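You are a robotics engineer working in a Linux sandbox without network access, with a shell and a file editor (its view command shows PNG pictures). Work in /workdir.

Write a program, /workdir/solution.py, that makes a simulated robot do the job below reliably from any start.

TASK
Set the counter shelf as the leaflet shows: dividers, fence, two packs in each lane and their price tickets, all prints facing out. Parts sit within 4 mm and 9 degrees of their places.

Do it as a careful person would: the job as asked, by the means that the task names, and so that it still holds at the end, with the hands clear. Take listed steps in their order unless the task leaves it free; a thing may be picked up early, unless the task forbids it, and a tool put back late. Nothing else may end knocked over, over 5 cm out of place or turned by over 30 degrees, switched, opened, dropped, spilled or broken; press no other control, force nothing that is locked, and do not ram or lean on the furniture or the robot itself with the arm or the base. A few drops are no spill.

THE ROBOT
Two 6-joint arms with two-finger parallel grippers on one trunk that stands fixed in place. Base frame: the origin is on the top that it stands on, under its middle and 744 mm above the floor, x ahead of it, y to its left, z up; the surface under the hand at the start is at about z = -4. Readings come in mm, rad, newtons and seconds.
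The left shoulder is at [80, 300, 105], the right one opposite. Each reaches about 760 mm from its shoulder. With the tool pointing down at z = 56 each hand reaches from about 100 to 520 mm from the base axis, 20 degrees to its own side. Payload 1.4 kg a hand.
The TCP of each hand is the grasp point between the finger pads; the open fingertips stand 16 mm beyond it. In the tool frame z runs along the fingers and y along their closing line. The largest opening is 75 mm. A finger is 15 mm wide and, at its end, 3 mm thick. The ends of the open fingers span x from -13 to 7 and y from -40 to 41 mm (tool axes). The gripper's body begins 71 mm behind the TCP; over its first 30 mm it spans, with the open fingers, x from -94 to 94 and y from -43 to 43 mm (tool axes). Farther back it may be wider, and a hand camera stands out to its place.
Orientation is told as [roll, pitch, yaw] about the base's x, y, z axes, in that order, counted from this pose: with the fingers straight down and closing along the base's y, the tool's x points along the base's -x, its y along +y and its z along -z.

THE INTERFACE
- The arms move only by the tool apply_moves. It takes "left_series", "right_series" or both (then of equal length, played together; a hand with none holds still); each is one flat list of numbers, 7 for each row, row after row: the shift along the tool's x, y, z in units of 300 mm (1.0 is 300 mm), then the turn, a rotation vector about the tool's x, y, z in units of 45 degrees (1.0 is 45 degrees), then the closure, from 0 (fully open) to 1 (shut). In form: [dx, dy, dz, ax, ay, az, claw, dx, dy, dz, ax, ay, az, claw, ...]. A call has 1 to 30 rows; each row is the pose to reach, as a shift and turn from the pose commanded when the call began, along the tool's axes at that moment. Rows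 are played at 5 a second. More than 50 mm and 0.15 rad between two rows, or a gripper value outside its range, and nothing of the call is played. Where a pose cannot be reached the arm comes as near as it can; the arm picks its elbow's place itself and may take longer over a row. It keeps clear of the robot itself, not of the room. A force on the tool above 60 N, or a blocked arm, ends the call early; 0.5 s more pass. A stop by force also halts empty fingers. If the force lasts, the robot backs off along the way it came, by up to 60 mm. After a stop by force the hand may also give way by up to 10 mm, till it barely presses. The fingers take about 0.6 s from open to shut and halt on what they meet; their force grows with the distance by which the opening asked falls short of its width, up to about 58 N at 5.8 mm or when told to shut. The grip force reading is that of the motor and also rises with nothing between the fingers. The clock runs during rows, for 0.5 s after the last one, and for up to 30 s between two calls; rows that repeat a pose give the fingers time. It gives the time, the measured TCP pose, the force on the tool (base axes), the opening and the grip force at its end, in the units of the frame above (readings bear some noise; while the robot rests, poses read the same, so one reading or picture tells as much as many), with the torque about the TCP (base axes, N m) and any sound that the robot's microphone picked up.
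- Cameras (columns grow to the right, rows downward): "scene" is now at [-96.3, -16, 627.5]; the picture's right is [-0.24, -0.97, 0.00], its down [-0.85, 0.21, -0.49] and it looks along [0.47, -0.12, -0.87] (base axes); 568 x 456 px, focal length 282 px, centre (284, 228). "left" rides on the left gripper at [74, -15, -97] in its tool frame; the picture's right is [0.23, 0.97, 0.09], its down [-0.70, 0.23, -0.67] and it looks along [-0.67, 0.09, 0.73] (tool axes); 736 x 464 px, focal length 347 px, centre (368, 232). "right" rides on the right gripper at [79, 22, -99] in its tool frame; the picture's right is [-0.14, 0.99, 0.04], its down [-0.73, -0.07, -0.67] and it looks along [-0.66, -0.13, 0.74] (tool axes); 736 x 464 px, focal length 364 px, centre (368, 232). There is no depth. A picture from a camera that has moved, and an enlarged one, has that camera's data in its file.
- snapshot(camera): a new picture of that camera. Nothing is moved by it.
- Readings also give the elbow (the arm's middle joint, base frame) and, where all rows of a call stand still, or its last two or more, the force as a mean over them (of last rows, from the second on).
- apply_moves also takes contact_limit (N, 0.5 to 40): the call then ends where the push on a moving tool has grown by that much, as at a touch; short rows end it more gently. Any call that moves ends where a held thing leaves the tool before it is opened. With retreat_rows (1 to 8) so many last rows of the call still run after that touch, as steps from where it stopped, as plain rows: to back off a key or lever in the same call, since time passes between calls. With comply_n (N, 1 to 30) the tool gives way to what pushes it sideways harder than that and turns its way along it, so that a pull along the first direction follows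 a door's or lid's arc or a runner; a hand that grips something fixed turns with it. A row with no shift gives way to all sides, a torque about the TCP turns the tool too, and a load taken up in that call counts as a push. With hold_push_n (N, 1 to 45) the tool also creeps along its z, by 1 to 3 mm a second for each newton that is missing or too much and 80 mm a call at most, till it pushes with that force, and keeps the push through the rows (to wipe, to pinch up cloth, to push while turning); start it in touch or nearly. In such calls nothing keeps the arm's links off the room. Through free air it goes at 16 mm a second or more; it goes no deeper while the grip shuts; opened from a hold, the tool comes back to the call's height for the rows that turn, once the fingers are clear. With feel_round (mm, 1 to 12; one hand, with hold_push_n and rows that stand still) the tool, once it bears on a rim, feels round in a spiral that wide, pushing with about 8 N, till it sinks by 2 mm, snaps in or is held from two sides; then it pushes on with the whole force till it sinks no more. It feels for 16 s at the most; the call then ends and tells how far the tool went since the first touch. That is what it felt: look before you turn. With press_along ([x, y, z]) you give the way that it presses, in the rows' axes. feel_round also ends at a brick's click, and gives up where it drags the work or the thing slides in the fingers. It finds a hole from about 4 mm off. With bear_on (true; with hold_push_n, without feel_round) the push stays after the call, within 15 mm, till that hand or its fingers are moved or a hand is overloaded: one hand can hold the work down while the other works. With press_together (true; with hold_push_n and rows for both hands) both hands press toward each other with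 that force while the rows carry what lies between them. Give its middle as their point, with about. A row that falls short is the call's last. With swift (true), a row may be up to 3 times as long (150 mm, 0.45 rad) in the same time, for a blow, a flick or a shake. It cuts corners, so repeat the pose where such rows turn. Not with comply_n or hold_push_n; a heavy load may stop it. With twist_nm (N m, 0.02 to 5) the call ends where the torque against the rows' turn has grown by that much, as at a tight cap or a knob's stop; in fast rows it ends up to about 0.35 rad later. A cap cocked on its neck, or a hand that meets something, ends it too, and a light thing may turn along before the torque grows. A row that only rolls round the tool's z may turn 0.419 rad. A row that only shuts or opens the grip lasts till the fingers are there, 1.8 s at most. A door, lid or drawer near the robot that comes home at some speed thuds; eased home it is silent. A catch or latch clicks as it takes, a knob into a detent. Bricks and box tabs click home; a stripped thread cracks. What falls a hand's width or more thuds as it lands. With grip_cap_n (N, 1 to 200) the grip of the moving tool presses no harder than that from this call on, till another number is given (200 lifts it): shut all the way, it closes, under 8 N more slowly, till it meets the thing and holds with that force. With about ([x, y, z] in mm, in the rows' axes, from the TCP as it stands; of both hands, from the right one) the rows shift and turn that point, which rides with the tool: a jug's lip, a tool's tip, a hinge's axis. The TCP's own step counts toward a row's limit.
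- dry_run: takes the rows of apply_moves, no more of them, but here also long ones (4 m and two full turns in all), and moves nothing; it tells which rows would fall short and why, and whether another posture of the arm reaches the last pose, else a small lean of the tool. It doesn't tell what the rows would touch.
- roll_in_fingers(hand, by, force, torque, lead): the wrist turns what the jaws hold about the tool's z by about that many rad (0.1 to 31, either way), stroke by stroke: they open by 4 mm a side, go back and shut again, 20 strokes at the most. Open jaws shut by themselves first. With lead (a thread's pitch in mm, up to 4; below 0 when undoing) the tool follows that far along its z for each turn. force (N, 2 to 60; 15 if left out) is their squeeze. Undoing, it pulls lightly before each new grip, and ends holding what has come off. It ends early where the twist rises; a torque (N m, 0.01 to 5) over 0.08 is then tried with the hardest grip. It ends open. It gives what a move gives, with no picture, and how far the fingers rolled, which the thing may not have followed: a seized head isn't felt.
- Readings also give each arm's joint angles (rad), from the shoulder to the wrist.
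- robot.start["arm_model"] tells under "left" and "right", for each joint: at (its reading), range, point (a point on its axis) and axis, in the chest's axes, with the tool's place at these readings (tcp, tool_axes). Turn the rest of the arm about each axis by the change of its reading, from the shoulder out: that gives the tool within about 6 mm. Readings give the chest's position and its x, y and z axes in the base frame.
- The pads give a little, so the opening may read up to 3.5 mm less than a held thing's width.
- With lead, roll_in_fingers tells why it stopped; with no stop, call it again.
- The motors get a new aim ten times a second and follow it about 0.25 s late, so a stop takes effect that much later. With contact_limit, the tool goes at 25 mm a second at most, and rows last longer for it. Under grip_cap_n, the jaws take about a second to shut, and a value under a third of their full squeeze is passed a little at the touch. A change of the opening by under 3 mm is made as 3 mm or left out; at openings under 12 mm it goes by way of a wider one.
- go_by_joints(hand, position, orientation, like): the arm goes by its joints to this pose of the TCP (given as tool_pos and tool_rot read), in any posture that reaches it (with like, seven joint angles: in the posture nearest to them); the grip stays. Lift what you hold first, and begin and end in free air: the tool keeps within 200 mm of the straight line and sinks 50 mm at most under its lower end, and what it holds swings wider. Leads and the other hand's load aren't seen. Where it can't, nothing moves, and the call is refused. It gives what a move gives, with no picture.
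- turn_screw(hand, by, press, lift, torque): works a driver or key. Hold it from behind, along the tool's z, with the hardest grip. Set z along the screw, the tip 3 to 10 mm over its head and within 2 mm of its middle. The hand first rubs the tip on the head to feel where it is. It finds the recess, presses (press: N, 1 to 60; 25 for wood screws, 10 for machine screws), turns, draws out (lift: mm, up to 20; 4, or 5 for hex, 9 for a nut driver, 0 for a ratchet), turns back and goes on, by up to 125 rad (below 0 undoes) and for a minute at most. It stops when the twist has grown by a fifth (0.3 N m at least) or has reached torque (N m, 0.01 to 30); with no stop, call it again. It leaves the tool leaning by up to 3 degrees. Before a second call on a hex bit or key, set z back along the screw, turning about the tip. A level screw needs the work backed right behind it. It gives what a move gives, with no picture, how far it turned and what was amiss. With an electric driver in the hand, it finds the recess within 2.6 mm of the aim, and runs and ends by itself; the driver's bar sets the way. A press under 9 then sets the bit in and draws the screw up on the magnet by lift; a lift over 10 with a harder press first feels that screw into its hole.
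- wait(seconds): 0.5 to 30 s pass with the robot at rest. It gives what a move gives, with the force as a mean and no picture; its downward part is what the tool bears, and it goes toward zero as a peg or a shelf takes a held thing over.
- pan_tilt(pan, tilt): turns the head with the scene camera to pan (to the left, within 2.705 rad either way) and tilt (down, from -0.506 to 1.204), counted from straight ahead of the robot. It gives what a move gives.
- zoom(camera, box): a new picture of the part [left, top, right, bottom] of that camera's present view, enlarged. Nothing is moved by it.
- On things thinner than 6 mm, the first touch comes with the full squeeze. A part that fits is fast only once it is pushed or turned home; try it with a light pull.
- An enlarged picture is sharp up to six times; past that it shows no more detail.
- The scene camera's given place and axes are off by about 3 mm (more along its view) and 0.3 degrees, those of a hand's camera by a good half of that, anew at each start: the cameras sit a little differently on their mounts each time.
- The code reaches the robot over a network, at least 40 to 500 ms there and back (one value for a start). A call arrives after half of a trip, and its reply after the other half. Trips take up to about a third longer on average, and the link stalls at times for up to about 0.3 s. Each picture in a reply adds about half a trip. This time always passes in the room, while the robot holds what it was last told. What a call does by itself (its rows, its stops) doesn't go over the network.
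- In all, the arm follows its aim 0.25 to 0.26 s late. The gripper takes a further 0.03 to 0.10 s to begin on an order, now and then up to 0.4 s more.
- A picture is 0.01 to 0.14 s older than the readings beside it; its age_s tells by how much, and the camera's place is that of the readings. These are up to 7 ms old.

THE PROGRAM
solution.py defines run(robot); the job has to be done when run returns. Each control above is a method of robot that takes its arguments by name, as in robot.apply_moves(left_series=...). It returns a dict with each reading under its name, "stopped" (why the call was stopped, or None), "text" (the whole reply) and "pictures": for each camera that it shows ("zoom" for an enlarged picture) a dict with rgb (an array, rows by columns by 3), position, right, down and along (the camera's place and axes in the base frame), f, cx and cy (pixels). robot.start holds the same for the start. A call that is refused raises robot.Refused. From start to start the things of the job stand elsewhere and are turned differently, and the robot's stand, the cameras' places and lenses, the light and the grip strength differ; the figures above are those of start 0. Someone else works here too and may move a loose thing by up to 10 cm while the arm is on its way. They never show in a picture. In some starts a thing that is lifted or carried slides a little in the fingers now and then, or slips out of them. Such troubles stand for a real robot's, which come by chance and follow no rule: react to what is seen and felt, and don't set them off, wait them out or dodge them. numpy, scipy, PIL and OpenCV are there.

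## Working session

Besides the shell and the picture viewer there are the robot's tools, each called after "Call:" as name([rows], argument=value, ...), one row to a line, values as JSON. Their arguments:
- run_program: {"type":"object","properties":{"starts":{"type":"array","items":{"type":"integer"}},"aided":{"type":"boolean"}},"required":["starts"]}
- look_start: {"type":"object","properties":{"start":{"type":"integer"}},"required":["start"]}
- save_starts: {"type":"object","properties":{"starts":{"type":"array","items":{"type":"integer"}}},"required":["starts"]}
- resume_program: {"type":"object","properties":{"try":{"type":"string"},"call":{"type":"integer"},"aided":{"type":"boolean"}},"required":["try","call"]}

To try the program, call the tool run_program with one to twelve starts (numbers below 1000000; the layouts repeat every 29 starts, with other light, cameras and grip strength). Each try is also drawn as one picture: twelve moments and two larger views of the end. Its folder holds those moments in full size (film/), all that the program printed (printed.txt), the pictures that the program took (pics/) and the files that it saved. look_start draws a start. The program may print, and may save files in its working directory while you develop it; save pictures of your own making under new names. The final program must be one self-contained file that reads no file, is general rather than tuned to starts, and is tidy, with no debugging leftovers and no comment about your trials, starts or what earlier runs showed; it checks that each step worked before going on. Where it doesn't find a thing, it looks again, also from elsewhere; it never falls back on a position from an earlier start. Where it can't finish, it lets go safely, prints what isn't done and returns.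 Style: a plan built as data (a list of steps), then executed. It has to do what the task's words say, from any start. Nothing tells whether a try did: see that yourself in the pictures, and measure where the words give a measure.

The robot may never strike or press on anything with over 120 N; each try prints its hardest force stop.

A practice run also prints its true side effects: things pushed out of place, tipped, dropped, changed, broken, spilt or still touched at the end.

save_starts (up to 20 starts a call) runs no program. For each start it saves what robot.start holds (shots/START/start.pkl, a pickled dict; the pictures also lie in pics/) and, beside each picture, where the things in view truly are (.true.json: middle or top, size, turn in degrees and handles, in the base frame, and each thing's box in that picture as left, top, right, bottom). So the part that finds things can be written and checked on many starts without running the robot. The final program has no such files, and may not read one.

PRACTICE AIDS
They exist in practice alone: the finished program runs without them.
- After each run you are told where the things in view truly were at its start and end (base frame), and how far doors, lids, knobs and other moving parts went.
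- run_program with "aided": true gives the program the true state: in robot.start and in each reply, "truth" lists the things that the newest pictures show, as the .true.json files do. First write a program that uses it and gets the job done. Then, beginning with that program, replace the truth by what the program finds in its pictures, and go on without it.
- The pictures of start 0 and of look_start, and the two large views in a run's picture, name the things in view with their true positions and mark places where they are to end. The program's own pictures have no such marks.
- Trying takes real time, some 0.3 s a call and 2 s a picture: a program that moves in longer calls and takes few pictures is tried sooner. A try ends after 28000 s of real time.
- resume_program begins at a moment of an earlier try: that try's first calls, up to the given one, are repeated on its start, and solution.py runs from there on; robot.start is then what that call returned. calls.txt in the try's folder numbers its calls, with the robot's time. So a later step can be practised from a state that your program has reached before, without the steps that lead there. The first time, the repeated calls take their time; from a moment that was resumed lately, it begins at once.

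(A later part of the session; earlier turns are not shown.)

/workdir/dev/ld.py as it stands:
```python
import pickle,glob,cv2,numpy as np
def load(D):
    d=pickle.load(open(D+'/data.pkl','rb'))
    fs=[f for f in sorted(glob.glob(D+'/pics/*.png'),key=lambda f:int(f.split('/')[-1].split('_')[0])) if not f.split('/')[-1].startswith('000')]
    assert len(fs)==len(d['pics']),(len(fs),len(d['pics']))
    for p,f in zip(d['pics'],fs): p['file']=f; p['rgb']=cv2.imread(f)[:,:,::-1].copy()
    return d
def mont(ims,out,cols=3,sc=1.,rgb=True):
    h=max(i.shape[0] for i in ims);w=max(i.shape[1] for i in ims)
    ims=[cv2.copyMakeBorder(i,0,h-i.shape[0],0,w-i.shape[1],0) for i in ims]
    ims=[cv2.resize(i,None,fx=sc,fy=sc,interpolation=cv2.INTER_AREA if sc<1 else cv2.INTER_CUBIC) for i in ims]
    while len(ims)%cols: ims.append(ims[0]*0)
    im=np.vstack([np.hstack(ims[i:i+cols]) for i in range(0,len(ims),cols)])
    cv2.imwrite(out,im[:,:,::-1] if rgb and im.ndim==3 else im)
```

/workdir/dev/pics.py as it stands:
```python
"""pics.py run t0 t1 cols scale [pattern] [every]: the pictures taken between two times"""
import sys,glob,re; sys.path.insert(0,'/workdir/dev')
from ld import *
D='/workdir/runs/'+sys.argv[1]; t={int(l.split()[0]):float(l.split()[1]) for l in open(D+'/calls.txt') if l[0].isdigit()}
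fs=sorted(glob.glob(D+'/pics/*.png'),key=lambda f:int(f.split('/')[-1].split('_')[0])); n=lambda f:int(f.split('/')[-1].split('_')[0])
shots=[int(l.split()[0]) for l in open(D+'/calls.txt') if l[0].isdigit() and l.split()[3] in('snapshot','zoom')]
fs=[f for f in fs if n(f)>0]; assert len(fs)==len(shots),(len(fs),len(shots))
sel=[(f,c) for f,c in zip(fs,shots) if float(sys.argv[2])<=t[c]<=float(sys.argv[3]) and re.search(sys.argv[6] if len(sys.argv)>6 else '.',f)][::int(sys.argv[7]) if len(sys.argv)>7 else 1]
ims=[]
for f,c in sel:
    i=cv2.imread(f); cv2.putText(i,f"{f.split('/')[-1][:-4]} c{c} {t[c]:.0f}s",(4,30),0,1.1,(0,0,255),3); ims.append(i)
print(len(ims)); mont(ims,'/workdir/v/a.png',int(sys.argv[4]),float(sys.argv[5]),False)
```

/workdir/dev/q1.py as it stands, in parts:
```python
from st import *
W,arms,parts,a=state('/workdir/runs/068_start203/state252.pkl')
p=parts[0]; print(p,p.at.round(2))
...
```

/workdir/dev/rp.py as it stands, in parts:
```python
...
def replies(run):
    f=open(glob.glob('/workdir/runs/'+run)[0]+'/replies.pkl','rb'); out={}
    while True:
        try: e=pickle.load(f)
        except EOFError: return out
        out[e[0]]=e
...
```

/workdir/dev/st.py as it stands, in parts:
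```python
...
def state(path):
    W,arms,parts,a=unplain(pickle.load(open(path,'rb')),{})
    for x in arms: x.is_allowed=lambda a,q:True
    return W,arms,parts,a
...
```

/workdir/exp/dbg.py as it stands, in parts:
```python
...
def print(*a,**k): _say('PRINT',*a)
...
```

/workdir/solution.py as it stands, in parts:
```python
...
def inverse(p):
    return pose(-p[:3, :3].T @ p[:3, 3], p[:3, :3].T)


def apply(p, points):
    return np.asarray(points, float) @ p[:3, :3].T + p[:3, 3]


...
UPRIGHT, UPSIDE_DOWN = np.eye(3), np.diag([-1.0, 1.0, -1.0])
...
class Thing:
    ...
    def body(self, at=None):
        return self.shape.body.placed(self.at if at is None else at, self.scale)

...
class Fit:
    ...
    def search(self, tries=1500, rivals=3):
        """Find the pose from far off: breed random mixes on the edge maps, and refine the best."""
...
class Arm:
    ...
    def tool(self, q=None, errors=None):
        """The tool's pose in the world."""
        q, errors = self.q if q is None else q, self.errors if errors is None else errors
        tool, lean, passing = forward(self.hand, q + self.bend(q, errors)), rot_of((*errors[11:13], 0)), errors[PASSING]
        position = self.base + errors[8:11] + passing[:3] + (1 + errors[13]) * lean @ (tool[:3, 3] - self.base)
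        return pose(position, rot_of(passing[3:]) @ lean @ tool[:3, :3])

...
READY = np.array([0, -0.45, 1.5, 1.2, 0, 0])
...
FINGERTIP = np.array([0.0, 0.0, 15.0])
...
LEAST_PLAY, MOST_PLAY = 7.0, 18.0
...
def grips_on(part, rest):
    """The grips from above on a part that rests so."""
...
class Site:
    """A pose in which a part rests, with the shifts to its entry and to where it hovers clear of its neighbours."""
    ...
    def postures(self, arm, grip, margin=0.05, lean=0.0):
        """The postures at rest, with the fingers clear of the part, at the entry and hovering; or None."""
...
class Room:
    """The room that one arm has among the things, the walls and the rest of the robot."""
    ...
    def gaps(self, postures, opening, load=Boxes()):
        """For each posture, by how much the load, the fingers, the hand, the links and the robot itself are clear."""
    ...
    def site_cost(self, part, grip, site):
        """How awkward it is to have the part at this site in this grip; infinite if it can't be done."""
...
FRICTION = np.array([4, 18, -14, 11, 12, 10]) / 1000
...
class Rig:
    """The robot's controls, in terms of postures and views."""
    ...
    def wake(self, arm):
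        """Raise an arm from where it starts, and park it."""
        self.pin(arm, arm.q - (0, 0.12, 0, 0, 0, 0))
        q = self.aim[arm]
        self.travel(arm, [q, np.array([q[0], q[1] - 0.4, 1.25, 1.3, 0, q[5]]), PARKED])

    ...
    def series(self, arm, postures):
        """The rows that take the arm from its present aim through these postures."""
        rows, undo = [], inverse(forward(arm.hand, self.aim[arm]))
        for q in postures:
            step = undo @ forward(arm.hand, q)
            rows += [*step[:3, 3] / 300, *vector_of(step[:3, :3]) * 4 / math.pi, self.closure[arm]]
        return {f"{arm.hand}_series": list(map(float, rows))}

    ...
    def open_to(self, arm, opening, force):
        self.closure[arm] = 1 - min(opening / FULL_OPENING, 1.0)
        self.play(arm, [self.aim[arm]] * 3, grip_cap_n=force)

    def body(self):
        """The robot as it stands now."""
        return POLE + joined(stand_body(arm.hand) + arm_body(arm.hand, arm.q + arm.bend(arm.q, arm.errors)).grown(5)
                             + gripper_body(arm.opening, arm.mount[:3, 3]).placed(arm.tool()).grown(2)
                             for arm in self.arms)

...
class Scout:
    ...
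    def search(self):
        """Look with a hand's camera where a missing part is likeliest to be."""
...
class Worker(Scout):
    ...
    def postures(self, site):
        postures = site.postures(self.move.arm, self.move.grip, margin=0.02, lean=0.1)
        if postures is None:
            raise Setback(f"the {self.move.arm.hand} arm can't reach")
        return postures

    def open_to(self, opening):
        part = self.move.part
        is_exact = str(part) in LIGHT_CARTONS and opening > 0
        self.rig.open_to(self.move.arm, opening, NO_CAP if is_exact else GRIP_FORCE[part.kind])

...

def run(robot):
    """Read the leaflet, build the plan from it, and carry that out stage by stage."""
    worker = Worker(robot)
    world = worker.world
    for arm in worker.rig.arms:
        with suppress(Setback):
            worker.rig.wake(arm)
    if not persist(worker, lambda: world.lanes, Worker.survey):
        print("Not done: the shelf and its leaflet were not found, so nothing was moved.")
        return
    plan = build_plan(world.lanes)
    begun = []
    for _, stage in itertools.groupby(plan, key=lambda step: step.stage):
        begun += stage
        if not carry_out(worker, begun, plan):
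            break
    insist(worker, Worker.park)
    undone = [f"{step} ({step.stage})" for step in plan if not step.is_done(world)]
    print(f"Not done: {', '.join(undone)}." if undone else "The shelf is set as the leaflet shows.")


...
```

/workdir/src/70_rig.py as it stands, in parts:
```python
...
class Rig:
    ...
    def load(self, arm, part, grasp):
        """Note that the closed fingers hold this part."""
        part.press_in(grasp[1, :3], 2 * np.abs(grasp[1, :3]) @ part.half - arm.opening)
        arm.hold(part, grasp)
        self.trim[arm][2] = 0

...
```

```bash
cd /workdir && cat src/10_kin.py | sed -n 1,149p; awk '{c=substr($2,2)+0; if (c>=231 && c<=246) print}' runs/069_start58/log.txt | cut -c1-200;  awk '{c=substr($2,2)+0; if (c>=1726 && c<=1790) print}' runs/069_start58/log.txt | cut -c1-200; python3 - <<'E'
import pickle,collections
for s in (58,87,203,116):
  f=open(f'/workdir/runs/069_start{s}/replies.pkl','rb'); n=0
  while True:
    try: r=pickle.load(f)
    except EOFError: break
    t=r[3].get('text','')
    if r[1]=='apply_moves' and 'out of reach' in t and n<5: n+=1; print(s,r[0],len(list(r[2].values())[0])//7,[l for l in t.split('\n') if 'reach' in l])
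E
```

```text
# ---------------------------------------------------------------------------
# Poses and arm kinematics
# ---------------------------------------------------------------------------
# A pose is a 4 x 4 matrix in mm. A posture is (azimuth, shoulder, elbow, wrist
# pitch, wrist yaw, roll), counted the same way for both arms.

HANDS = ("left", "right")
ARM_BASE = {"left": np.array([60.0, 300.0, 105.0]), "right": np.array([60.0, -300.0, 105.0])}
SHOULDER_OUT, UPPER_ARM, FOREARM, FOREARM_BEND, WRIST_LINK = 20.0, 264.03, 252.24, 0.2402, 74.0
WRIST_TO_TCP = np.array([44.0, 0.0, 166.3])
Q_LOW = np.array([-2.583, -1.536, 0.42, -1.536, -1.536, -2.059])
Q_HIGH = np.array([2.583, 2.059, 3.054, 1.536, 1.536, 2.059])
# About how far the hand moves for one radian of each joint.
LEVERS = np.array([400.0, 400.0, 320.0, 240.0, 180.0, 120.0])
TOOL_DOWN = np.diag([-1.0, 1.0, -1.0])
UP = np.array([0.0, 0.0, 1.0])


def rot_x(a):
    c, s = math.cos(a), math.sin(a)
    return np.array([[1, 0, 0], [0, c, -s], [0, s, c]])


def rot_y(a):
    c, s = math.cos(a), math.sin(a)
    return np.array([[c, 0, s], [0, 1, 0], [-s, 0, c]])


def rot_z(a):
    c, s = math.cos(a), math.sin(a)
    return np.array([[c, -s, 0], [s, c, 0], [0, 0, 1]])


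def rot_of(vector):
    return cv2.Rodrigues(np.asarray(vector, float))[0]


def vector_of(rotation):
    return Rotation.from_matrix(rotation).as_rotvec()


def pose(position=(0, 0, 0), rotation=np.eye(3)):
    out = np.eye(4)
    out[:3, :3], out[:3, 3] = rotation, position
    return out


def inverse(p):
    return pose(-p[:3, :3].T @ p[:3, 3], p[:3, :3].T)


def apply(p, points):
    return np.asarray(points, float) @ p[:3, :3].T + p[:3, 3]


def shifted(p, shift):
    return pose(p[:3, 3] + shift, p[:3, :3])


def between(a, b, share):
    turn = vector_of(a[:3, :3].T @ b[:3, :3])
    return pose(a[:3, 3] + share * (b[:3, 3] - a[:3, 3]), a[:3, :3] @ rot_of(share * turn))


def gap(a, b):
    """Distance and angle between two poses."""
    return (float(np.linalg.norm(a[:3, 3] - b[:3, 3])),
            float(np.linalg.norm(vector_of(a[:3, :3].T @ b[:3, :3]))))


def wrap(angle):
    return (angle + math.pi) % (2 * math.pi) - math.pi


def unit(vector):
    return vector / np.maximum(np.linalg.norm(vector, axis=-1, keepdims=True), 1e-9)


def yaw_of(p):
    return math.atan2(p[1, 0], p[0, 0])


def chain(hand, q):
    """A point on each joint's axis, the axes, and the tool's pose."""
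    plane = rot_z(q[0])
    out, side = plane[:, 0], plane[:, 1]

    def link(length, angle):
        return length * (out * math.sin(angle) + UP * math.cos(angle))

    pitch = q[1] + q[2] + q[3]
    shoulder = ARM_BASE[hand] + SHOULDER_OUT * out
    elbow = shoulder + link(UPPER_ARM, q[1])
    wrist = elbow + link(FOREARM, q[1] + q[2] - FOREARM_BEND)
    hub = wrist + link(WRIST_LINK, pitch)
    mount = plane @ rot_y(pitch - math.pi) @ rot_x(q[4])
    axes = mount @ rot_z(q[5]) @ TOOL_DOWN
    return (np.array([ARM_BASE[hand], shoulder, elbow, wrist, hub, hub]),
            np.array([UP, side, side, side, mount[:, 0], mount[:, 2]]),
            pose(hub + axes @ WRIST_TO_TCP, axes))


def forward(hand, q):
    return chain(hand, q)[2]


def jacobian(hand, q):
    """Shift of the TCP and turn of the tool (base axes) for each joint."""
    points, axes, tool = chain(hand, q)
    return np.vstack([np.cross(axes, tool[:3, 3] - points).T, axes.T])


def posture(hand, tool, margin=0.0):
    """The posture that gives this tool pose, or None where a joint can't take it."""
    axes = tool[:3, :3]
    hub = tool[:3, 3] - axes @ WRIST_TO_TCP - ARM_BASE[hand]
    azimuth = math.atan2(hub[1], hub[0])
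    local = rot_z(-azimuth) @ axes @ TOOL_DOWN
    wrist_yaw = -math.asin(max(-1.0, min(1.0, local[1, 2])))
    pitch = math.pi + math.atan2(local[0, 2], local[2, 2])
    roll = math.atan2(local[1, 0], local[1, 1])
    out = math.hypot(hub[0], hub[1]) - SHOULDER_OUT - WRIST_LINK * math.sin(pitch)
    up = hub[2] - WRIST_LINK * math.cos(pitch)
    cosine = (out * out + up * up - UPPER_ARM ** 2 - FOREARM ** 2) / (2 * UPPER_ARM * FOREARM)
    if abs(cosine) > 0.985:
        return None
    bend = math.acos(cosine)
    shoulder = math.atan2(out, up) - math.atan2(FOREARM * math.sin(bend), UPPER_ARM + FOREARM * cosine)
    elbow = bend + FOREARM_BEND
    q = np.array([azimuth, shoulder, elbow, wrap(pitch - shoulder - elbow), wrist_yaw, roll])
    return q if np.all(q >= Q_LOW + margin) and np.all(q <= Q_HIGH - margin) else None


def way_length(postures):
    return float(np.linalg.norm(np.diff(postures, axis=0) * LEVERS, axis=1).sum())


def steps_between(hand, start, goal):
    """Postures on the way from start to goal, each within one row of the last."""
    count = math.ceil(np.abs(goal - start).max() / 0.13)
    while True:
        path = np.linspace(start, goal, count + 1)
        tools = [forward(hand, q) for q in path]
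        over = max((max(np.divide(gap(a, b), (36, 0.13))) for a, b in zip(tools, tools[1:])), default=0)
        if over <= 1:
            return path[1:]
        count = math.ceil(count * over)
   228 c231 MOVE yellow ticket ('right', 'shelf', 5.0, [146.0, -315.0], [332.0, -107.0], 'z', [-0.17, 0.0, -0.98], 'y', [0.0, -1.0, 0.0])
   240 c234   locate r True s0.77/452 [-0.5  0.9 -0.3  0.4  0.1  0. ]
   242 c235   open 19.7 20.2 0.0
   242 c236   locate r True s0.74/423 [-1.2  0.7 -0.7  0.3 -0.1 -0.1]
   242 c236   refit yellow ticket True #33 s0.90/100 [-0.4  1.1  0.1 -0.   0.  -0.3] front 1.6 False ERR [ 1.6 -1.2  0. ] t0
   244 c237   glide 5 off [ 0.7 -1.   6. ] trim [-0.   0.3  0. ]
   244 c238   locate r True s0.72/379 [ 0.5 -0.1 -0.5  0.   0.1  0.2]
   244 c238   refit yellow ticket True #34 s0.86/73 [ 0.4 -0.4 -0.1  0.   0.   0. ] front 1.6 False ERR [ 1.2 -0.8 -0.1] t0
   246 c239   glide 2 off [1.1 0.4 5.3] trim [-0.2  0.6 -1. ]
   246 c240   locate r True s0.78/377 [ 0.2 -0.4  0.  -0.1 -0.2 -0.1]
   246 c240   refit yellow ticket True #35 s0.88/73 [ 0.3 -0.   0.  -0.   0.   0.1] front 1.6 False ERR [ 0.8 -0.8 -0. ] t0
   248 c241   glide 2 off [0.4 0.5 4.4] trim [-0.6  0.5 -1. ]
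   248 c242   locate r True s0.79/372 [-0.4 -0.4 -0.1 -0.1 -0.2 -0.1]
   248 c242   refit yellow ticket True #36 s0.87/73 [-0.  -0.1 -0.  -0.   0.   0.1] front 1.6 False ERR [ 0.8 -0.7 -0. ] t0
   249 c243   glide 7 off [ 0.1  0.5 25.5] trim [-0.7  0.4 -1. ]
   249 c243 PRINT Setback: the right arm: it fell short.
   254 c244   glide 12 off [ 0.5  0.  -2.1] trim [-0.7  0.4 -1. ]
   637 c1726 MOVE yellow ticket ('right', 'relay', 12.7, [146.0, -314.0], [304.0, -416.0], 'z', [-0.47, 0.0, -0.88], 'y', [0.0, 1.0, 0.0])
   649 c1730   locate r None #71 s0.88/105 [ 0.1  1.5 -0.2  0.   0.  -0.1]
   650 c1731   open 16.1 17.0 0.1
   650 c1732   locate r True s0.82/151 [-0.   0.4  0.   0.   0.  -0.2]
   650 c1732   refit yellow ticket True #72 s0.96/53 [ 0.1  0.3  0.2 -0.  -0.  -0.2] front 1.6 False ERR [ 0.8 -1.   0.2] t0
   652 c1733   glide 4 off [ 0.3 -1.3  5.1] trim [ 0.4 -0.2  0. ]
   652 c1734   locate r None #73 s0.78/121 [ 0.5 -0.3  1.5  0.5  0.   0.1]
   652 c1734   refit yellow ticket True #74 s0.90/51 [ 0.  -0.4  0.1  0.   0.   0.2] front 1.6 False ERR [ 0.7 -0.6  0.3] t0
   655 c1735   glide 2 off [ 1.3 -1.3  2.9] trim [ 0.4  0.4 -1. ]
   655 c1736   locate r None #75 s0.83/112 [0.3 0.1 1.4 0.2 0.1 0.1]
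   655 c1736   refit yellow ticket True #76 s0.91/55 [-0.1  0.   0.  -0.   0.   0.2] front 1.9 False ERR [ 0.9 -0.6  0.3] t0
   656 c1737   glide 1 off [ 1.5 -1.4  2.7] trim [-0.2  1.  -1. ]
   656 c1738   locate r None #77 s0.82/113 [ 0.5 -0.3  1.1  0.3  0.1 -0.2]
   656 c1738   refit yellow ticket True #78 s0.90/54 [ 0.2 -0.2  0.   0.   0.  -0. ] front 2.8 False ERR [ 0.6 -0.5  0.3] t0
   658 c1739   glide 6 off [ 0.6  0.2 12.3] trim [-0.9  1.6 -1. ]
   658 c1739 PRINT Setback: the right arm: it fell short.
   659 c1740   glide 11 off [ -0.    0.3 -31.3] trim [-0.9  1.6 -1. ]
   659 c1758 MOVE yellow ticket ('right', 'relay', 14.0, [146.0, -314.0], [304.0, -416.0], 'z', [-0.47, 0.0, -0.88], 'y', [0.0, 1.0, 0.0])
   667 c1762   locate r True s0.82/161 [-0.4 -0.1  0.6  0.2  0.  -0.2]
   668 c1763   open 16.5 17.0 0.1
   668 c1764   locate r True s0.81/161 [-0.   0.2  0.6  0.2 -0.  -0.2]
   668 c1764   refit yellow ticket True #80 s0.96/49 [-0.1  0.1 -0.2 -0.  -0.  -0.3] front 3.7 False ERR [ 0.8 -0.6  0.2] t0
   670 c1765   glide 5 off [1.  0.9 9.3] trim [-0.  0. -0.]
   670 c1766   locate r None #81 s0.78/136 [ 0.2  0.   0.7  0.2  0.1 -0. ]
   670 c1766   refit yellow ticket True #82 s0.94/49 [-0.  0. -0.  0. -0.  0.] front 3.7 False ERR [ 0.8 -0.6  0.1] t0
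   672 c1767   glide 3 off [ 1.6 -0.6  8.9] trim [-0.3 -0.3 -1. ]
   672 c1767 PRINT Setback: the right arm: it fell short.
   676 c1768   glide 11 off [-0.9 -1.1 -4.3] trim [-0.3 -0.3 -1. ]
   676 c1783 MOVE yellow ticket ('right', 'relay', 15.6, [146.0, -314.0], [304.0, -416.0], 'z', [-0.47, 0.0, -0.88], 'y', [0.0, 1.0, 0.0])
   683 c1787   locate r True s0.84/156 [-0.3  0.3  0.5  0.2  0.  -0.1]
   684 c1788   open 16.2 17.0 0.1
   684 c1789   locate r True s0.85/156 [ 0.2  0.4  0.5  0.2 -0.  -0.1]
   684 c1789   refit yellow ticket True #84 s0.96/39 [ 0.1  0.1 -0.  -0.  -0.   0. ] front 3.7 False ERR [ 0.7 -0.7  0.1] t0
   686 c1790   glide 5 off [-0.5 -0.  17.7] trim [-0. -0. -0.]
   686 c1790 PRINT Setback: the right arm: it fell short.
58 237 14 ["right hand out of reach, approached as far as the arm can: row 4 (row 4: the arm would meet the robot's body; short by 3.0 mm and 0.017 rad)"]
58 239 11 ["right hand out of reach, approached as far as the arm can: row 4 (row 4: the arm would meet the robot's body; short by 5.0 mm and 0.035 rad)"]
58 241 11 ["right hand out of reach, approached as far as the arm can: row 4 (row 4: the arm would meet the robot's body; short by 3.0 mm and 0.017 rad)"]
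58 243 16 ["right hand out of reach, approached as far as the arm can: row 2 (row 2: the arm would meet the robot's body; short by 6.0 mm and 0.035 rad)"]
58 1733 13 ["right hand out of reach, approached as far as the arm can: row 4 (row 4: the arm would meet the robot's body; short by 6.0 mm and 0.017 rad)"]
87 299 14 ["right hand out of reach, approached as far as the arm can: row 4 (row 4: the arm would meet the robot's body; short by 5.0 mm and 0.017 rad)"]
87 301 11 ["right hand out of reach, approached as far as the arm can: row 2 (row 2: the arm would meet the robot's body; short by 5.0 mm and 0.035 rad)"]
87 303 11 ["right hand out of reach, approached as far as the arm can: row 2 (row 2: the arm would meet the robot's body; short by 3.0 mm and 0.017 rad)"]
87 304 21 ["right hand out of reach, approached as far as the arm can: row 1 (row 1: the arm would meet the robot's body; short by 3.0 mm and 0.017 rad)"]
87 984 14 ["right hand out of reach, approached as far as the arm can: row 4 (row 4: the arm would meet the robot's body; short by 3.0 mm and 0.017 rad)"]
203 280 13 ["right hand out of reach, approached as far as the arm can: row 2 (row 2: the arm would meet the robot's body; short by 6.0 mm and 0.035 rad)"]
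203 1771 13 ["right hand out of reach, approached as far as the arm can: row 4 (row 4: the arm would meet the robot's body; short by 7.0 mm and 0.017 rad)"]
203 1773 11 ["right hand out of reach, approached as far as the arm can: row 2 (row 2: the arm would meet the robot's body; short by 3.0 mm and 0.017 rad)"]
203 1775 11 ["right hand out of reach, approached as far as the arm can: row 2 (row 2: the arm would meet the robot's body; short by 7.0 mm and 0.035 rad)"]
203 1781 12 ["right hand out of reach, approached as far as the arm can: row 2 (row 2: the arm would meet the robot's body; short by 3.0 mm and 0.017 rad)"]
116 363 14 ["right hand out of reach, approached as far as the arm can: row 2 (row 2: the arm would meet the robot's body; short by 4.0 mm and 0.017 rad)"]
116 758 10 ["right hand out of reach, approached as far as the arm can: row 10 (row 10: the arm would meet the robot's body; short by 6.0 mm and 0.017 rad)"]
116 860 2 ["right hand out of reach, approached as far as the arm can: row 2 (row 2: the arm would meet the robot's body; short by 4.0 mm and 0.017 rad)"]
```

```bash
cd /workdir && python3 - <<'E'
import json,glob,collections
C=collections.Counter()
for f in glob.glob('shots/*/pics/*.true.json'):
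    d=json.load(open(f)); d=d if isinstance(d,list) else d.get('things',d)
    for t in d: C[t.get('name')]+=1
print(C)
E
ls runs/069_start58/pics | sed -n 30,80p | tr '\n' ' '; python3 dev/pics.py 069_start58 239 250 2 0.9
```

```text
Counter({'shelf divider': 348, 'tape pack': 234, 'chalk box': 234, 'glue stick pack': 231, 'crayon box': 225, 'counter shelf': 117, 'front fence': 117, 'yellow price ticket': 114, 'blue price ticket': 102, 'red price ticket': 99, 'orange price ticket': 33, 'tester sign': 18})
023_zoom.png 024_zoom.json 024_zoom.png 025_zoom.json 025_zoom.png 026_zoom.json 026_zoom.png 027_zoom.json 027_zoom.png 028_scene.json 028_scene.png 032_zoom.json 032_zoom.png 033_zoom.json 033_zoom.png 034_zoom.json 034_zoom.png 035_zoom.json 035_zoom.png 036_zoom.json 036_zoom.png 037_zoom.json 037_zoom.png 038_zoom.json 038_zoom.png 039_zoom.json 039_zoom.png 040_zoom.json 040_zoom.png 041_zoom.json 041_zoom.png 042_zoom.json 042_zoom.png 043_zoom.json 043_zoom.png 044_zoom.json 044_zoom.png 045_zoom.json 045_zoom.png 046_zoom.json 046_zoom.png 047_zoom.json 047_zoom.png 048_scene.json 048_scene.png 054_zoom.json 054_zoom.png 055_left.json 055_left.png 058_zoom.json 058_zoom.png 6
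```

View /workdir/v/a.png

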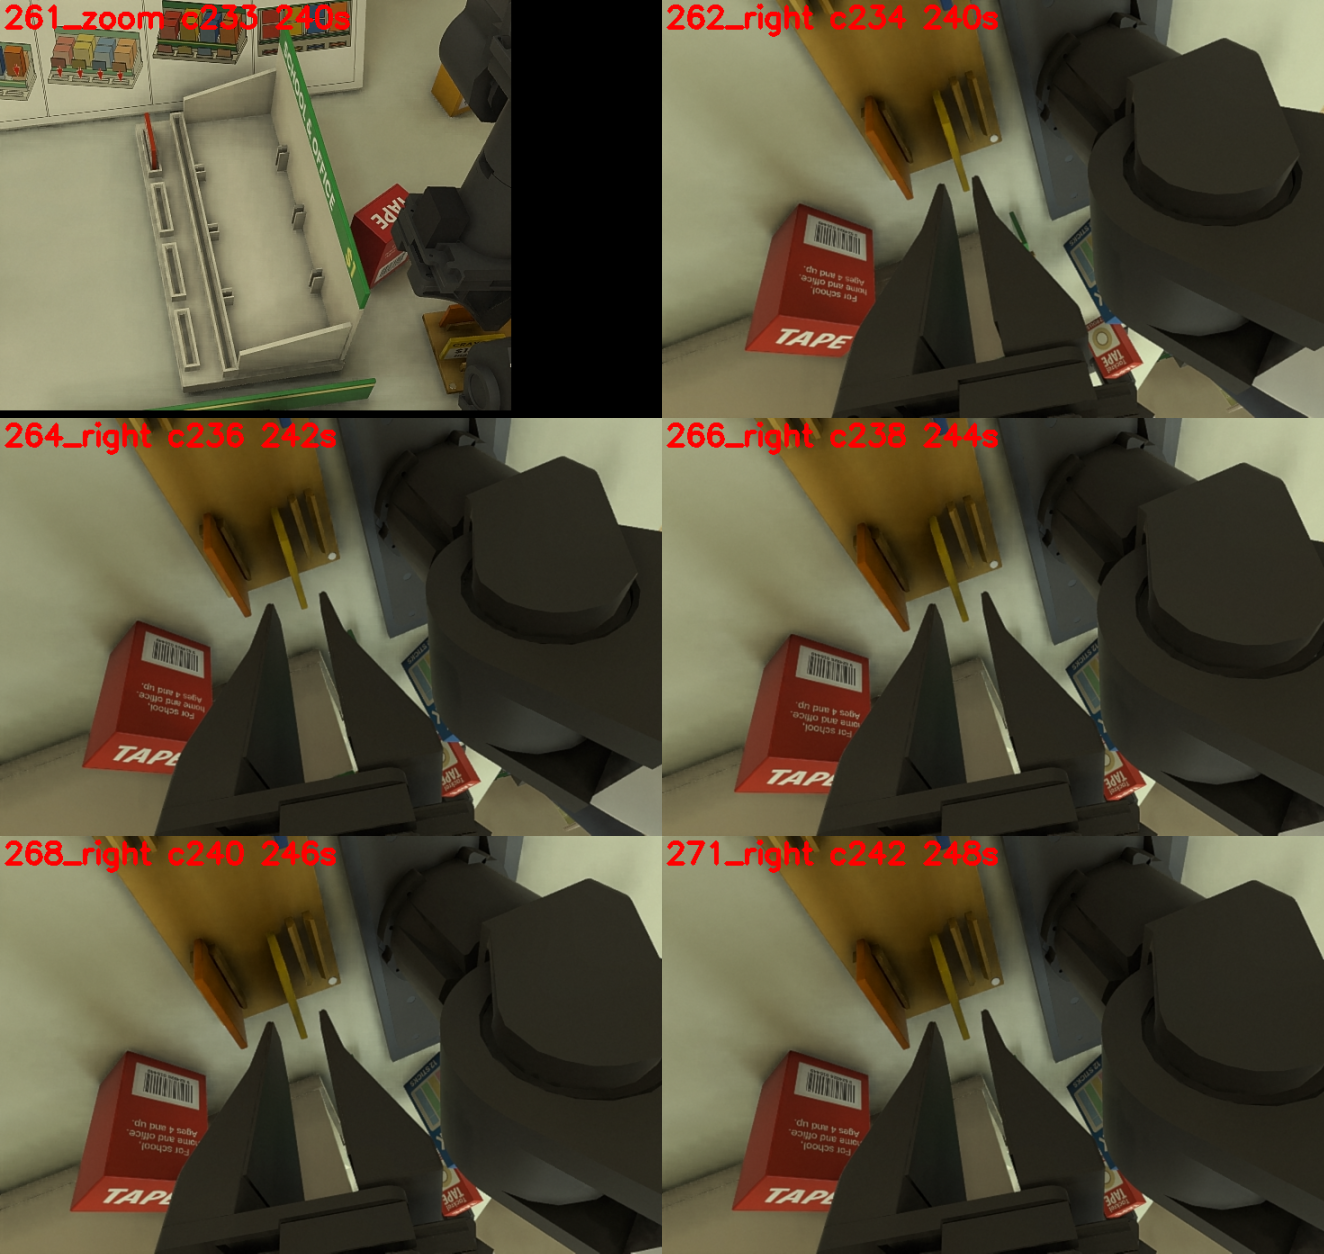

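```bash
cd /workdir/dev && cat > q4.py <<'E'
from st import *
W,arms,parts,a=state('/workdir/runs/068_start203/state252.pkl'); p=parts[0]; arm=arms[1]; r=Room(W,arm,[p]); out=[]
for sl in (0,.06,.15,.25,.33,-.15,-.25,-.33):
    s=Site(W,p,p.at,sl); o=[]
    for g in grips_on(p,UPRIGHT):
        Q=s.postures(arm,g)
        if Q is None or apply(g.tool,FINGERTIP)[2]>3: continue
        gp=r.gaps(Q,g.width+LEAST_PLAY,p.body(inverse(g.tool))); gp[:3,0]=60
        if gp.min()>-1: o.append((sl,g.tool[0,3].round(),g.tool[0,2].round(2),g.tool[1,1].round(),gp.min(0).round().tolist(),round(r.site_cost(p,g,s),1),Q[:2].round(4).tolist()))
    out+=o; print(sl,len(o))
open('/workdir/exp/e42.py','w').write('inf=1e9\nCASES='+repr([tuple(float(x) if isinstance(x,np.floating) else x for x in e) for e in out])+'''
def run(robot):
    rig=Rig(robot); arm=rig.arms[1]
    for a in rig.arms: rig.wake(a)
    f=open('leeway.txt','w')
    for opening in (20,):
      rig.open_to(arm,opening,30)
      for *info,Q in CASES:
        res=[]
        for q in np.array(Q):
            corners = rig.aim[arm], READY, np.r_[q[0], 0.25, 1.6, 1.1, q[4:]], q
            way = [each for a, b in zip(corners, corners[1:]) for each in np.linspace(a, b, 4)[1:]]
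            way += [q + side*k*FRICTION for k in (.5,1,1.5,2,3,4) for side in (-1,1)]
            t=robot.dry_run(**rig.series(arm, way))["text"]; m=re.search(r'short: row ([\\d, ]+)',t)
            res.append(m[1].strip() if m else 'ok')
        print(opening,info,res,file=f,flush=True)
    robot.pan_tilt(pan=2.6,tilt=-.5)
''')
E
python3 q4.py; cd ..; cat src/*.py exp/e42.py > solution.py
python3 - <<'E'
import pickle,glob,re,collections
C=collections.Counter()
for fn in sorted(glob.glob('/workdir/runs/06[4-9]*/replies.pkl')):
  f=open(fn,'rb'); t0=0
  while True:
    try: r=pickle.load(f)
    except EOFError: break
    t=r[3].get('text','')
    if r[1]=='apply_moves' and 'out of reach' in t:
        l=[l for l in t.split('\n') if 'reach' in l][0]; k=fn.split('/')[-2]; C[k]+=1
        if C[k]<3: print(k,r[0],len(list(r[2].values())[0])//7,round(r[3]['time']-t0,1),l[58:200],[x for x in t.split('\n') if not re.match(r'(left|right)_|time|chest|head',x)][1:])
    t0=r[3].get('time',t0)
print(C)
E
```

```text
0 0
0.06 2
0.15 8
0.25 10
0.33 10
-0.15 6
-0.25 4
-0.33 4
068_start203 2021 14 2.1  row 2 (row 2: the arm would meet the robot's body; short by 5.0 mm and 0.017 rad) ["right joints allow a turn about the tool's z of: [0.524, -0.524]"]
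068_start203 2022 20 3.4  row 12 (row 12: the arm would meet the robot's body; short by 5.0 mm and 0.017 rad) ["right joints allow a turn about the tool's z of: [0.349, -0.349]"]
069_start116 363 14 1.6  row 2 (row 2: the arm would meet the robot's body; short by 4.0 mm and 0.017 rad) ["right joints allow a turn about the tool's z of: [0.349, -0.873]"]
069_start116 758 10 68.0  row 10 (row 10: the arm would meet the robot's body; short by 6.0 mm and 0.017 rad) ["right joints allow a turn about the tool's z of: [0.0, -2.618]"]
069_start203 280 13 2.0  row 2 (row 2: the arm would meet the robot's body; short by 6.0 mm and 0.035 rad) ["right joints allow a turn about the tool's z of: [0.349, -0.698]"]
069_start203 1771 13 2.5  row 4 (row 4: the arm would meet the robot's body; short by 7.0 mm and 0.017 rad) ["right joints allow a turn about the tool's z of: [0.0, -0.524]"]
069_start58 237 14 2.1  row 4 (row 4: the arm would meet the robot's body; short by 3.0 mm and 0.017 rad) ["right joints allow a turn about the tool's z of: [0.873, 0.0]"]
069_start58 239 11 1.7  row 4 (row 4: the arm would meet the robot's body; short by 5.0 mm and 0.035 rad) ["right joints allow a turn about the tool's z of: [0.175, 0.0]"]
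069_start87 299 14 1.6  row 4 (row 4: the arm would meet the robot's body; short by 5.0 mm and 0.017 rad) ["right joints allow a turn about the tool's z of: [0.175, 0.0]"]
069_start87 301 11 1.3  row 2 (row 2: the arm would meet the robot's body; short by 5.0 mm and 0.035 rad) ["right joints allow a turn about the tool's z of: [0.175, 0.0]"]
Counter({'069_start203': 29, '069_start58': 19, '069_start87': 8, '069_start116': 3, '068_start203': 2})
```

Call:
run_program(starts=[203], aided=true)

```text
start 203: the program crashed; ended at 31 s after 40 calls; force stops 0; side effects: none; picture: runs/070_start203/film.png
truly, at the start (base frame, mm): counter shelf middle [297.0, -155.0, 56.0], turned 176.0 degrees; shelf divider middle [192.0, 202.0, 23.0], turned -93.0 degrees; shelf divider middle [203.0, 166.0, 23.0], turned -94.0 degrees; shelf divider middle [196.0, 133.0, 23.0], turned -89.0 degrees; front fence middle [140.0, -96.0, 17.0], turned -94.0 degrees; tape pack middle [251.0, -270.0, 33.0], turned 116.0 degrees; tape pack middle [66.0, 111.0, 33.0], turned 29.0 degrees; crayon box middle [-25.0, -228.0, 40.0], turned 33.0 degrees; crayon box middle [410.0, -415.0, 40.0], turned 101.0 degrees; yellow price ticket middle [147.0, -311.0, 17.0], turned -98.0 degrees; chalk box middle [231.0, 269.0, 36.0], turned -44.0 degrees; chalk box middle [66.0, -142.0, 36.0], turned 41.0 degrees; glue stick pack middle [293.0, 123.0, 38.0], turned 116.0 degrees; glue stick pack middle [198.0, -506.0, 38.0], turned 161.0 degrees; orange price ticket middle [176.0, -322.0, 17.0], turned 86.0 degrees; tester sign middle [433.0, 383.0, 53.0], turned -94.0 degrees
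truly, at the end (base frame, mm): counter shelf middle [297.0, -155.0, 56.0], turned 176.0 degrees; shelf divider middle [192.0, 202.0, 23.0], turned -93.0 degrees; shelf divider middle [203.0, 166.0, 23.0], turned -94.0 degrees; shelf divider middle [196.0, 133.0, 23.0], turned -89.0 degrees; front fence middle [140.0, -96.0, 17.0], turned -94.0 degrees; tape pack middle [251.0, -270.0, 33.0], turned 116.0 degrees; tape pack middle [66.0, 111.0, 33.0], turned 29.0 degrees; red price ticket middle [170.0, -397.0, 17.0], turned -94.0 degrees; crayon box middle [-25.0, -228.0, 40.0], turned 33.0 degrees; crayon box middle [410.0, -415.0, 40.0], turned 101.0 degrees; yellow price ticket middle [147.0, -311.0, 17.0], turned -98.0 degrees; chalk box middle [231.0, 269.0, 36.0], turned -44.0 degrees; chalk box middle [66.0, -142.0, 36.0], turned 41.0 degrees; glue stick pack middle [293.0, 123.0, 38.0], turned 116.0 degrees; glue stick pack middle [198.0, -506.0, 38.0], turned 161.0 degrees; orange price ticket middle [176.0, -322.0, 17.0], turned 86.0 degrees
Traceback (most recent call last):
  File "solution.py", line 2770, in run
    t=robot.dry_run(**rig.series(arm, way))["text"]; m=re.search(r'short: row ([\d, ]+)',t)
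      ~~~~~~~~~~~~~^^^^^^^^^^^^^^^^^^^^^^^^
Refused: row 18 goes too far
```

```bash
cd /workdir; cat runs/070_start203/leeway.txt; python3 - <<'E'
import pickle,glob,re,collections
C=collections.Counter()
for fn in sorted(glob.glob('/workdir/runs/0[0-5]*/replies.pkl')+glob.glob('/workdir/runs/06[0-3]*/replies.pkl')):
  f=open(fn,'rb'); t0=0
  while True:
    try: r=pickle.load(f)
    except EOFError: break
    try: t=r[3].get('text','')
    except Exception: break
    if r[1]=='apply_moves' and 'out of reach' in t:
        l=[l for l in t.split('\n') if 'reach' in l][0]; k=fn.split('/')[-2]; C[k]+=1
        if C[k]<2: print(k,r[0],len(list(r[2].values())[0])//7,round(r[3]['time']-t0,1),l[58:200])
    t0=r[3].get('time',t0)
print(C)
E
grep -l -i "refus" runs/06*/calls.txt | head; grep -h -i "refus" runs/06[4-9]*/calls.txt | cut -c1-150 | awk '{print $2,$3,$4,$NF}' | sort | uniq -c | sort -rn | head -5
```

```text
20 [0.06, 13.0, -0.34, 1.0, [14.0, 4.0, 3.0, 55.0, 5.0], 4.0] ['9, 10, 11, 12, 13, 14, 15, 16, 17, 18, 19, 20, 21', '9, 10, 11, 12, 13, 14, 15, 16, 17, 18, 19, 20, 21']
20 [0.06, 4.0, -0.47, 1.0, [15.0, -1.0, 3.0, 55.0, -1.0], 1000000000.0] ['9, 10, 11, 12, 13, 14, 15, 16, 17, 18, 19, 20, 21', '9, 10, 11, 12, 13, 14, 15, 16, 17, 18, 19, 20, 21']
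20 [0.15, 10.0, 0.0, 1.0, [16.0, 5.0, -1.0, 55.0, 1.0], 1000000000.0] ['9, 10, 11, 12, 13, 14, 15, 16, 17, 18, 19, 20, 21', '9, 10, 11, 12, 13, 14, 15, 16, 17, 18, 19, 20, 21']
20 [0.15, 1.0, -0.17, 1.0, [14.0, 8.0, -1.0, 55.0, 0.0], 1000000000.0] ['9, 10, 11, 12, 13, 14, 15, 16, 17, 18, 19, 20, 21', '9, 10, 11, 12, 13, 14, 15, 16, 18, 19, 20, 21']
20 [0.15, 11.0, -0.17, 1.0, [13.0, 6.0, 0.0, 55.0, 5.0], 4.4] ['9, 10, 11, 12, 13, 14, 15, 16, 17, 18, 19, 20, 21', '9, 10, 11, 12, 13, 14, 16, 18, 19, 20, 21']
20 [0.15, 3.0, -0.34, 1.0, [14.0, 7.0, 4.0, 55.0, 6.0], 3.5] ['9, 10, 11, 12, 13, 14, 15, 16, 17, 18, 19, 20, 21', '9, 10, 11, 12, 14, 16, 18, 19, 20, 21']
20 [0.15, 13.0, -0.34, 1.0, [13.0, 3.0, 10.0, 55.0, 8.0], 2.8] ['12, 14, 16, 18, 20', '10, 12, 14, 16, 18, 20']
20 [0.15, -7.0, -0.34, 1.0, [15.0, 3.0, -1.0, 55.0, 0.0], 1000000000.0] ['9, 10, 11, 12, 13, 14, 15, 16, 17, 18, 19, 20, 21', '9, 10, 11, 12, 13, 14, 16, 18, 19, 20, 21']
20 [0.15, 4.0, -0.47, 1.0, [15.0, 0.0, 10.0, 55.0, 5.0], 1000000000.0] ['14, 16, 18, 20', '10, 12, 14, 16, 18, 20']
20 [0.15, -6.0, -0.47, 1.0, [15.0, -0.0, 4.0, 55.0, 1.0], 1000000000.0] ['9, 10, 11, 12, 13, 14, 15, 16, 17, 18, 19, 20, 21', '9, 10, 11, 12, 13, 14, 16, 18, 19, 20, 21']
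20 [0.25, 10.0, 0.0, 1.0, [18.0, 5.0, 5.0, 55.0, 10.0], 2.9] ['9, 10, 11, 12, 13, 14, 16, 18, 19, 20, 21', '16, 18, 20']
20 [0.25, 1.0, -0.17, 1.0, [15.0, 7.0, 9.0, 55.0, 10.0], 2.4] ['9, 10, 12, 14, 16, 18, 19, 20, 21', '14, 16, 18, 20']
20 [0.25, 11.0, -0.17, 1.0, [14.0, 5.0, 9.0, 55.0, 14.0], 2.1] ['16, 18, 20', '18, 20']
20 [0.25, -9.0, -0.17, 1.0, [17.0, 2.0, 4.0, 55.0, 6.0], 4.2] ['9, 10, 11, 12, 13, 14, 15, 16, 18, 19, 20, 21', '16, 18, 20']
20 [0.25, 3.0, -0.34, 1.0, [14.0, 6.0, 9.0, 55.0, 8.0], 2.5] ['16, 18, 20', '18, 20']
20 [0.25, 13.0, -0.34, 1.0, [13.0, 2.0, 17.0, 55.0, 11.0], 2.8] ['ok', '18, 20']
20 [0.25, -7.0, -0.34, 1.0, [15.0, 2.0, 9.0, 55.0, 9.0], 3.3] ['10, 12, 14, 16, 18, 20', '16, 18, 20']
031_start0 1550 13 1.9  row 4 (row 4: the arm would meet the robot's body; short by 4.0 mm and 0.017 rad)
037_start39 1451 14 2.0 row 6 (row 6: the arm would meet the robot's body; short by 3.0 mm and 0.017 rad)
037_start51 432 10 1.3 row 2 (row 2: the arm would meet the robot's body; short by 5.0 mm and 0.052 rad)
042_start51 428 10 1.3 row 2 (row 2: the arm would meet the robot's body; short by 6.0 mm and 0.07 rad)
042_start57 2451 2 1.2  row 1 (row 1: joint 4 at its end (1 is at the shoulder); short by 6.0 mm and 0.017 rad)
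042_start58 1886 14 2.2  row 6 (row 6: the arm would meet the robot's body; short by 3.0 mm and 0.017 rad)
043_start51 422 10 1.3 row 2 (row 2: the arm would meet the robot's body; short by 5.0 mm and 0.052 rad)
043_start68 1330 17 1.7 row 2 (row 2: the arm would meet the robot's body; short by 5.0 mm and 0.017 rad)
043_start87 1843 14 2.0  row 6 (row 6: the arm would meet the robot's body; short by 4.0 mm and 0.017 rad)
056_start58 1909 14 2.0  row 6 (row 6: the arm would meet the robot's body; short by 3.0 mm and 0.017 rad)
056_start80 388 3 1.3 row 3 (row 3: the arm would meet the robot's body; short by 9.0 mm and 0.0 rad)
058_start66 4912 11 1.4 row 2 (row 2: the arm would meet the robot's body; short by 5.0 mm and 0.035 rad)
Counter({'031_start0': 12, '058_start66': 7, '037_start39': 3, '043_start68': 3, '042_start58': 2, '043_start51': 2, '037_start51': 1, '042_start51': 1, '042_start57': 1, '043_start87': 1, '056_start58': 1, '056_start80': 1})
```

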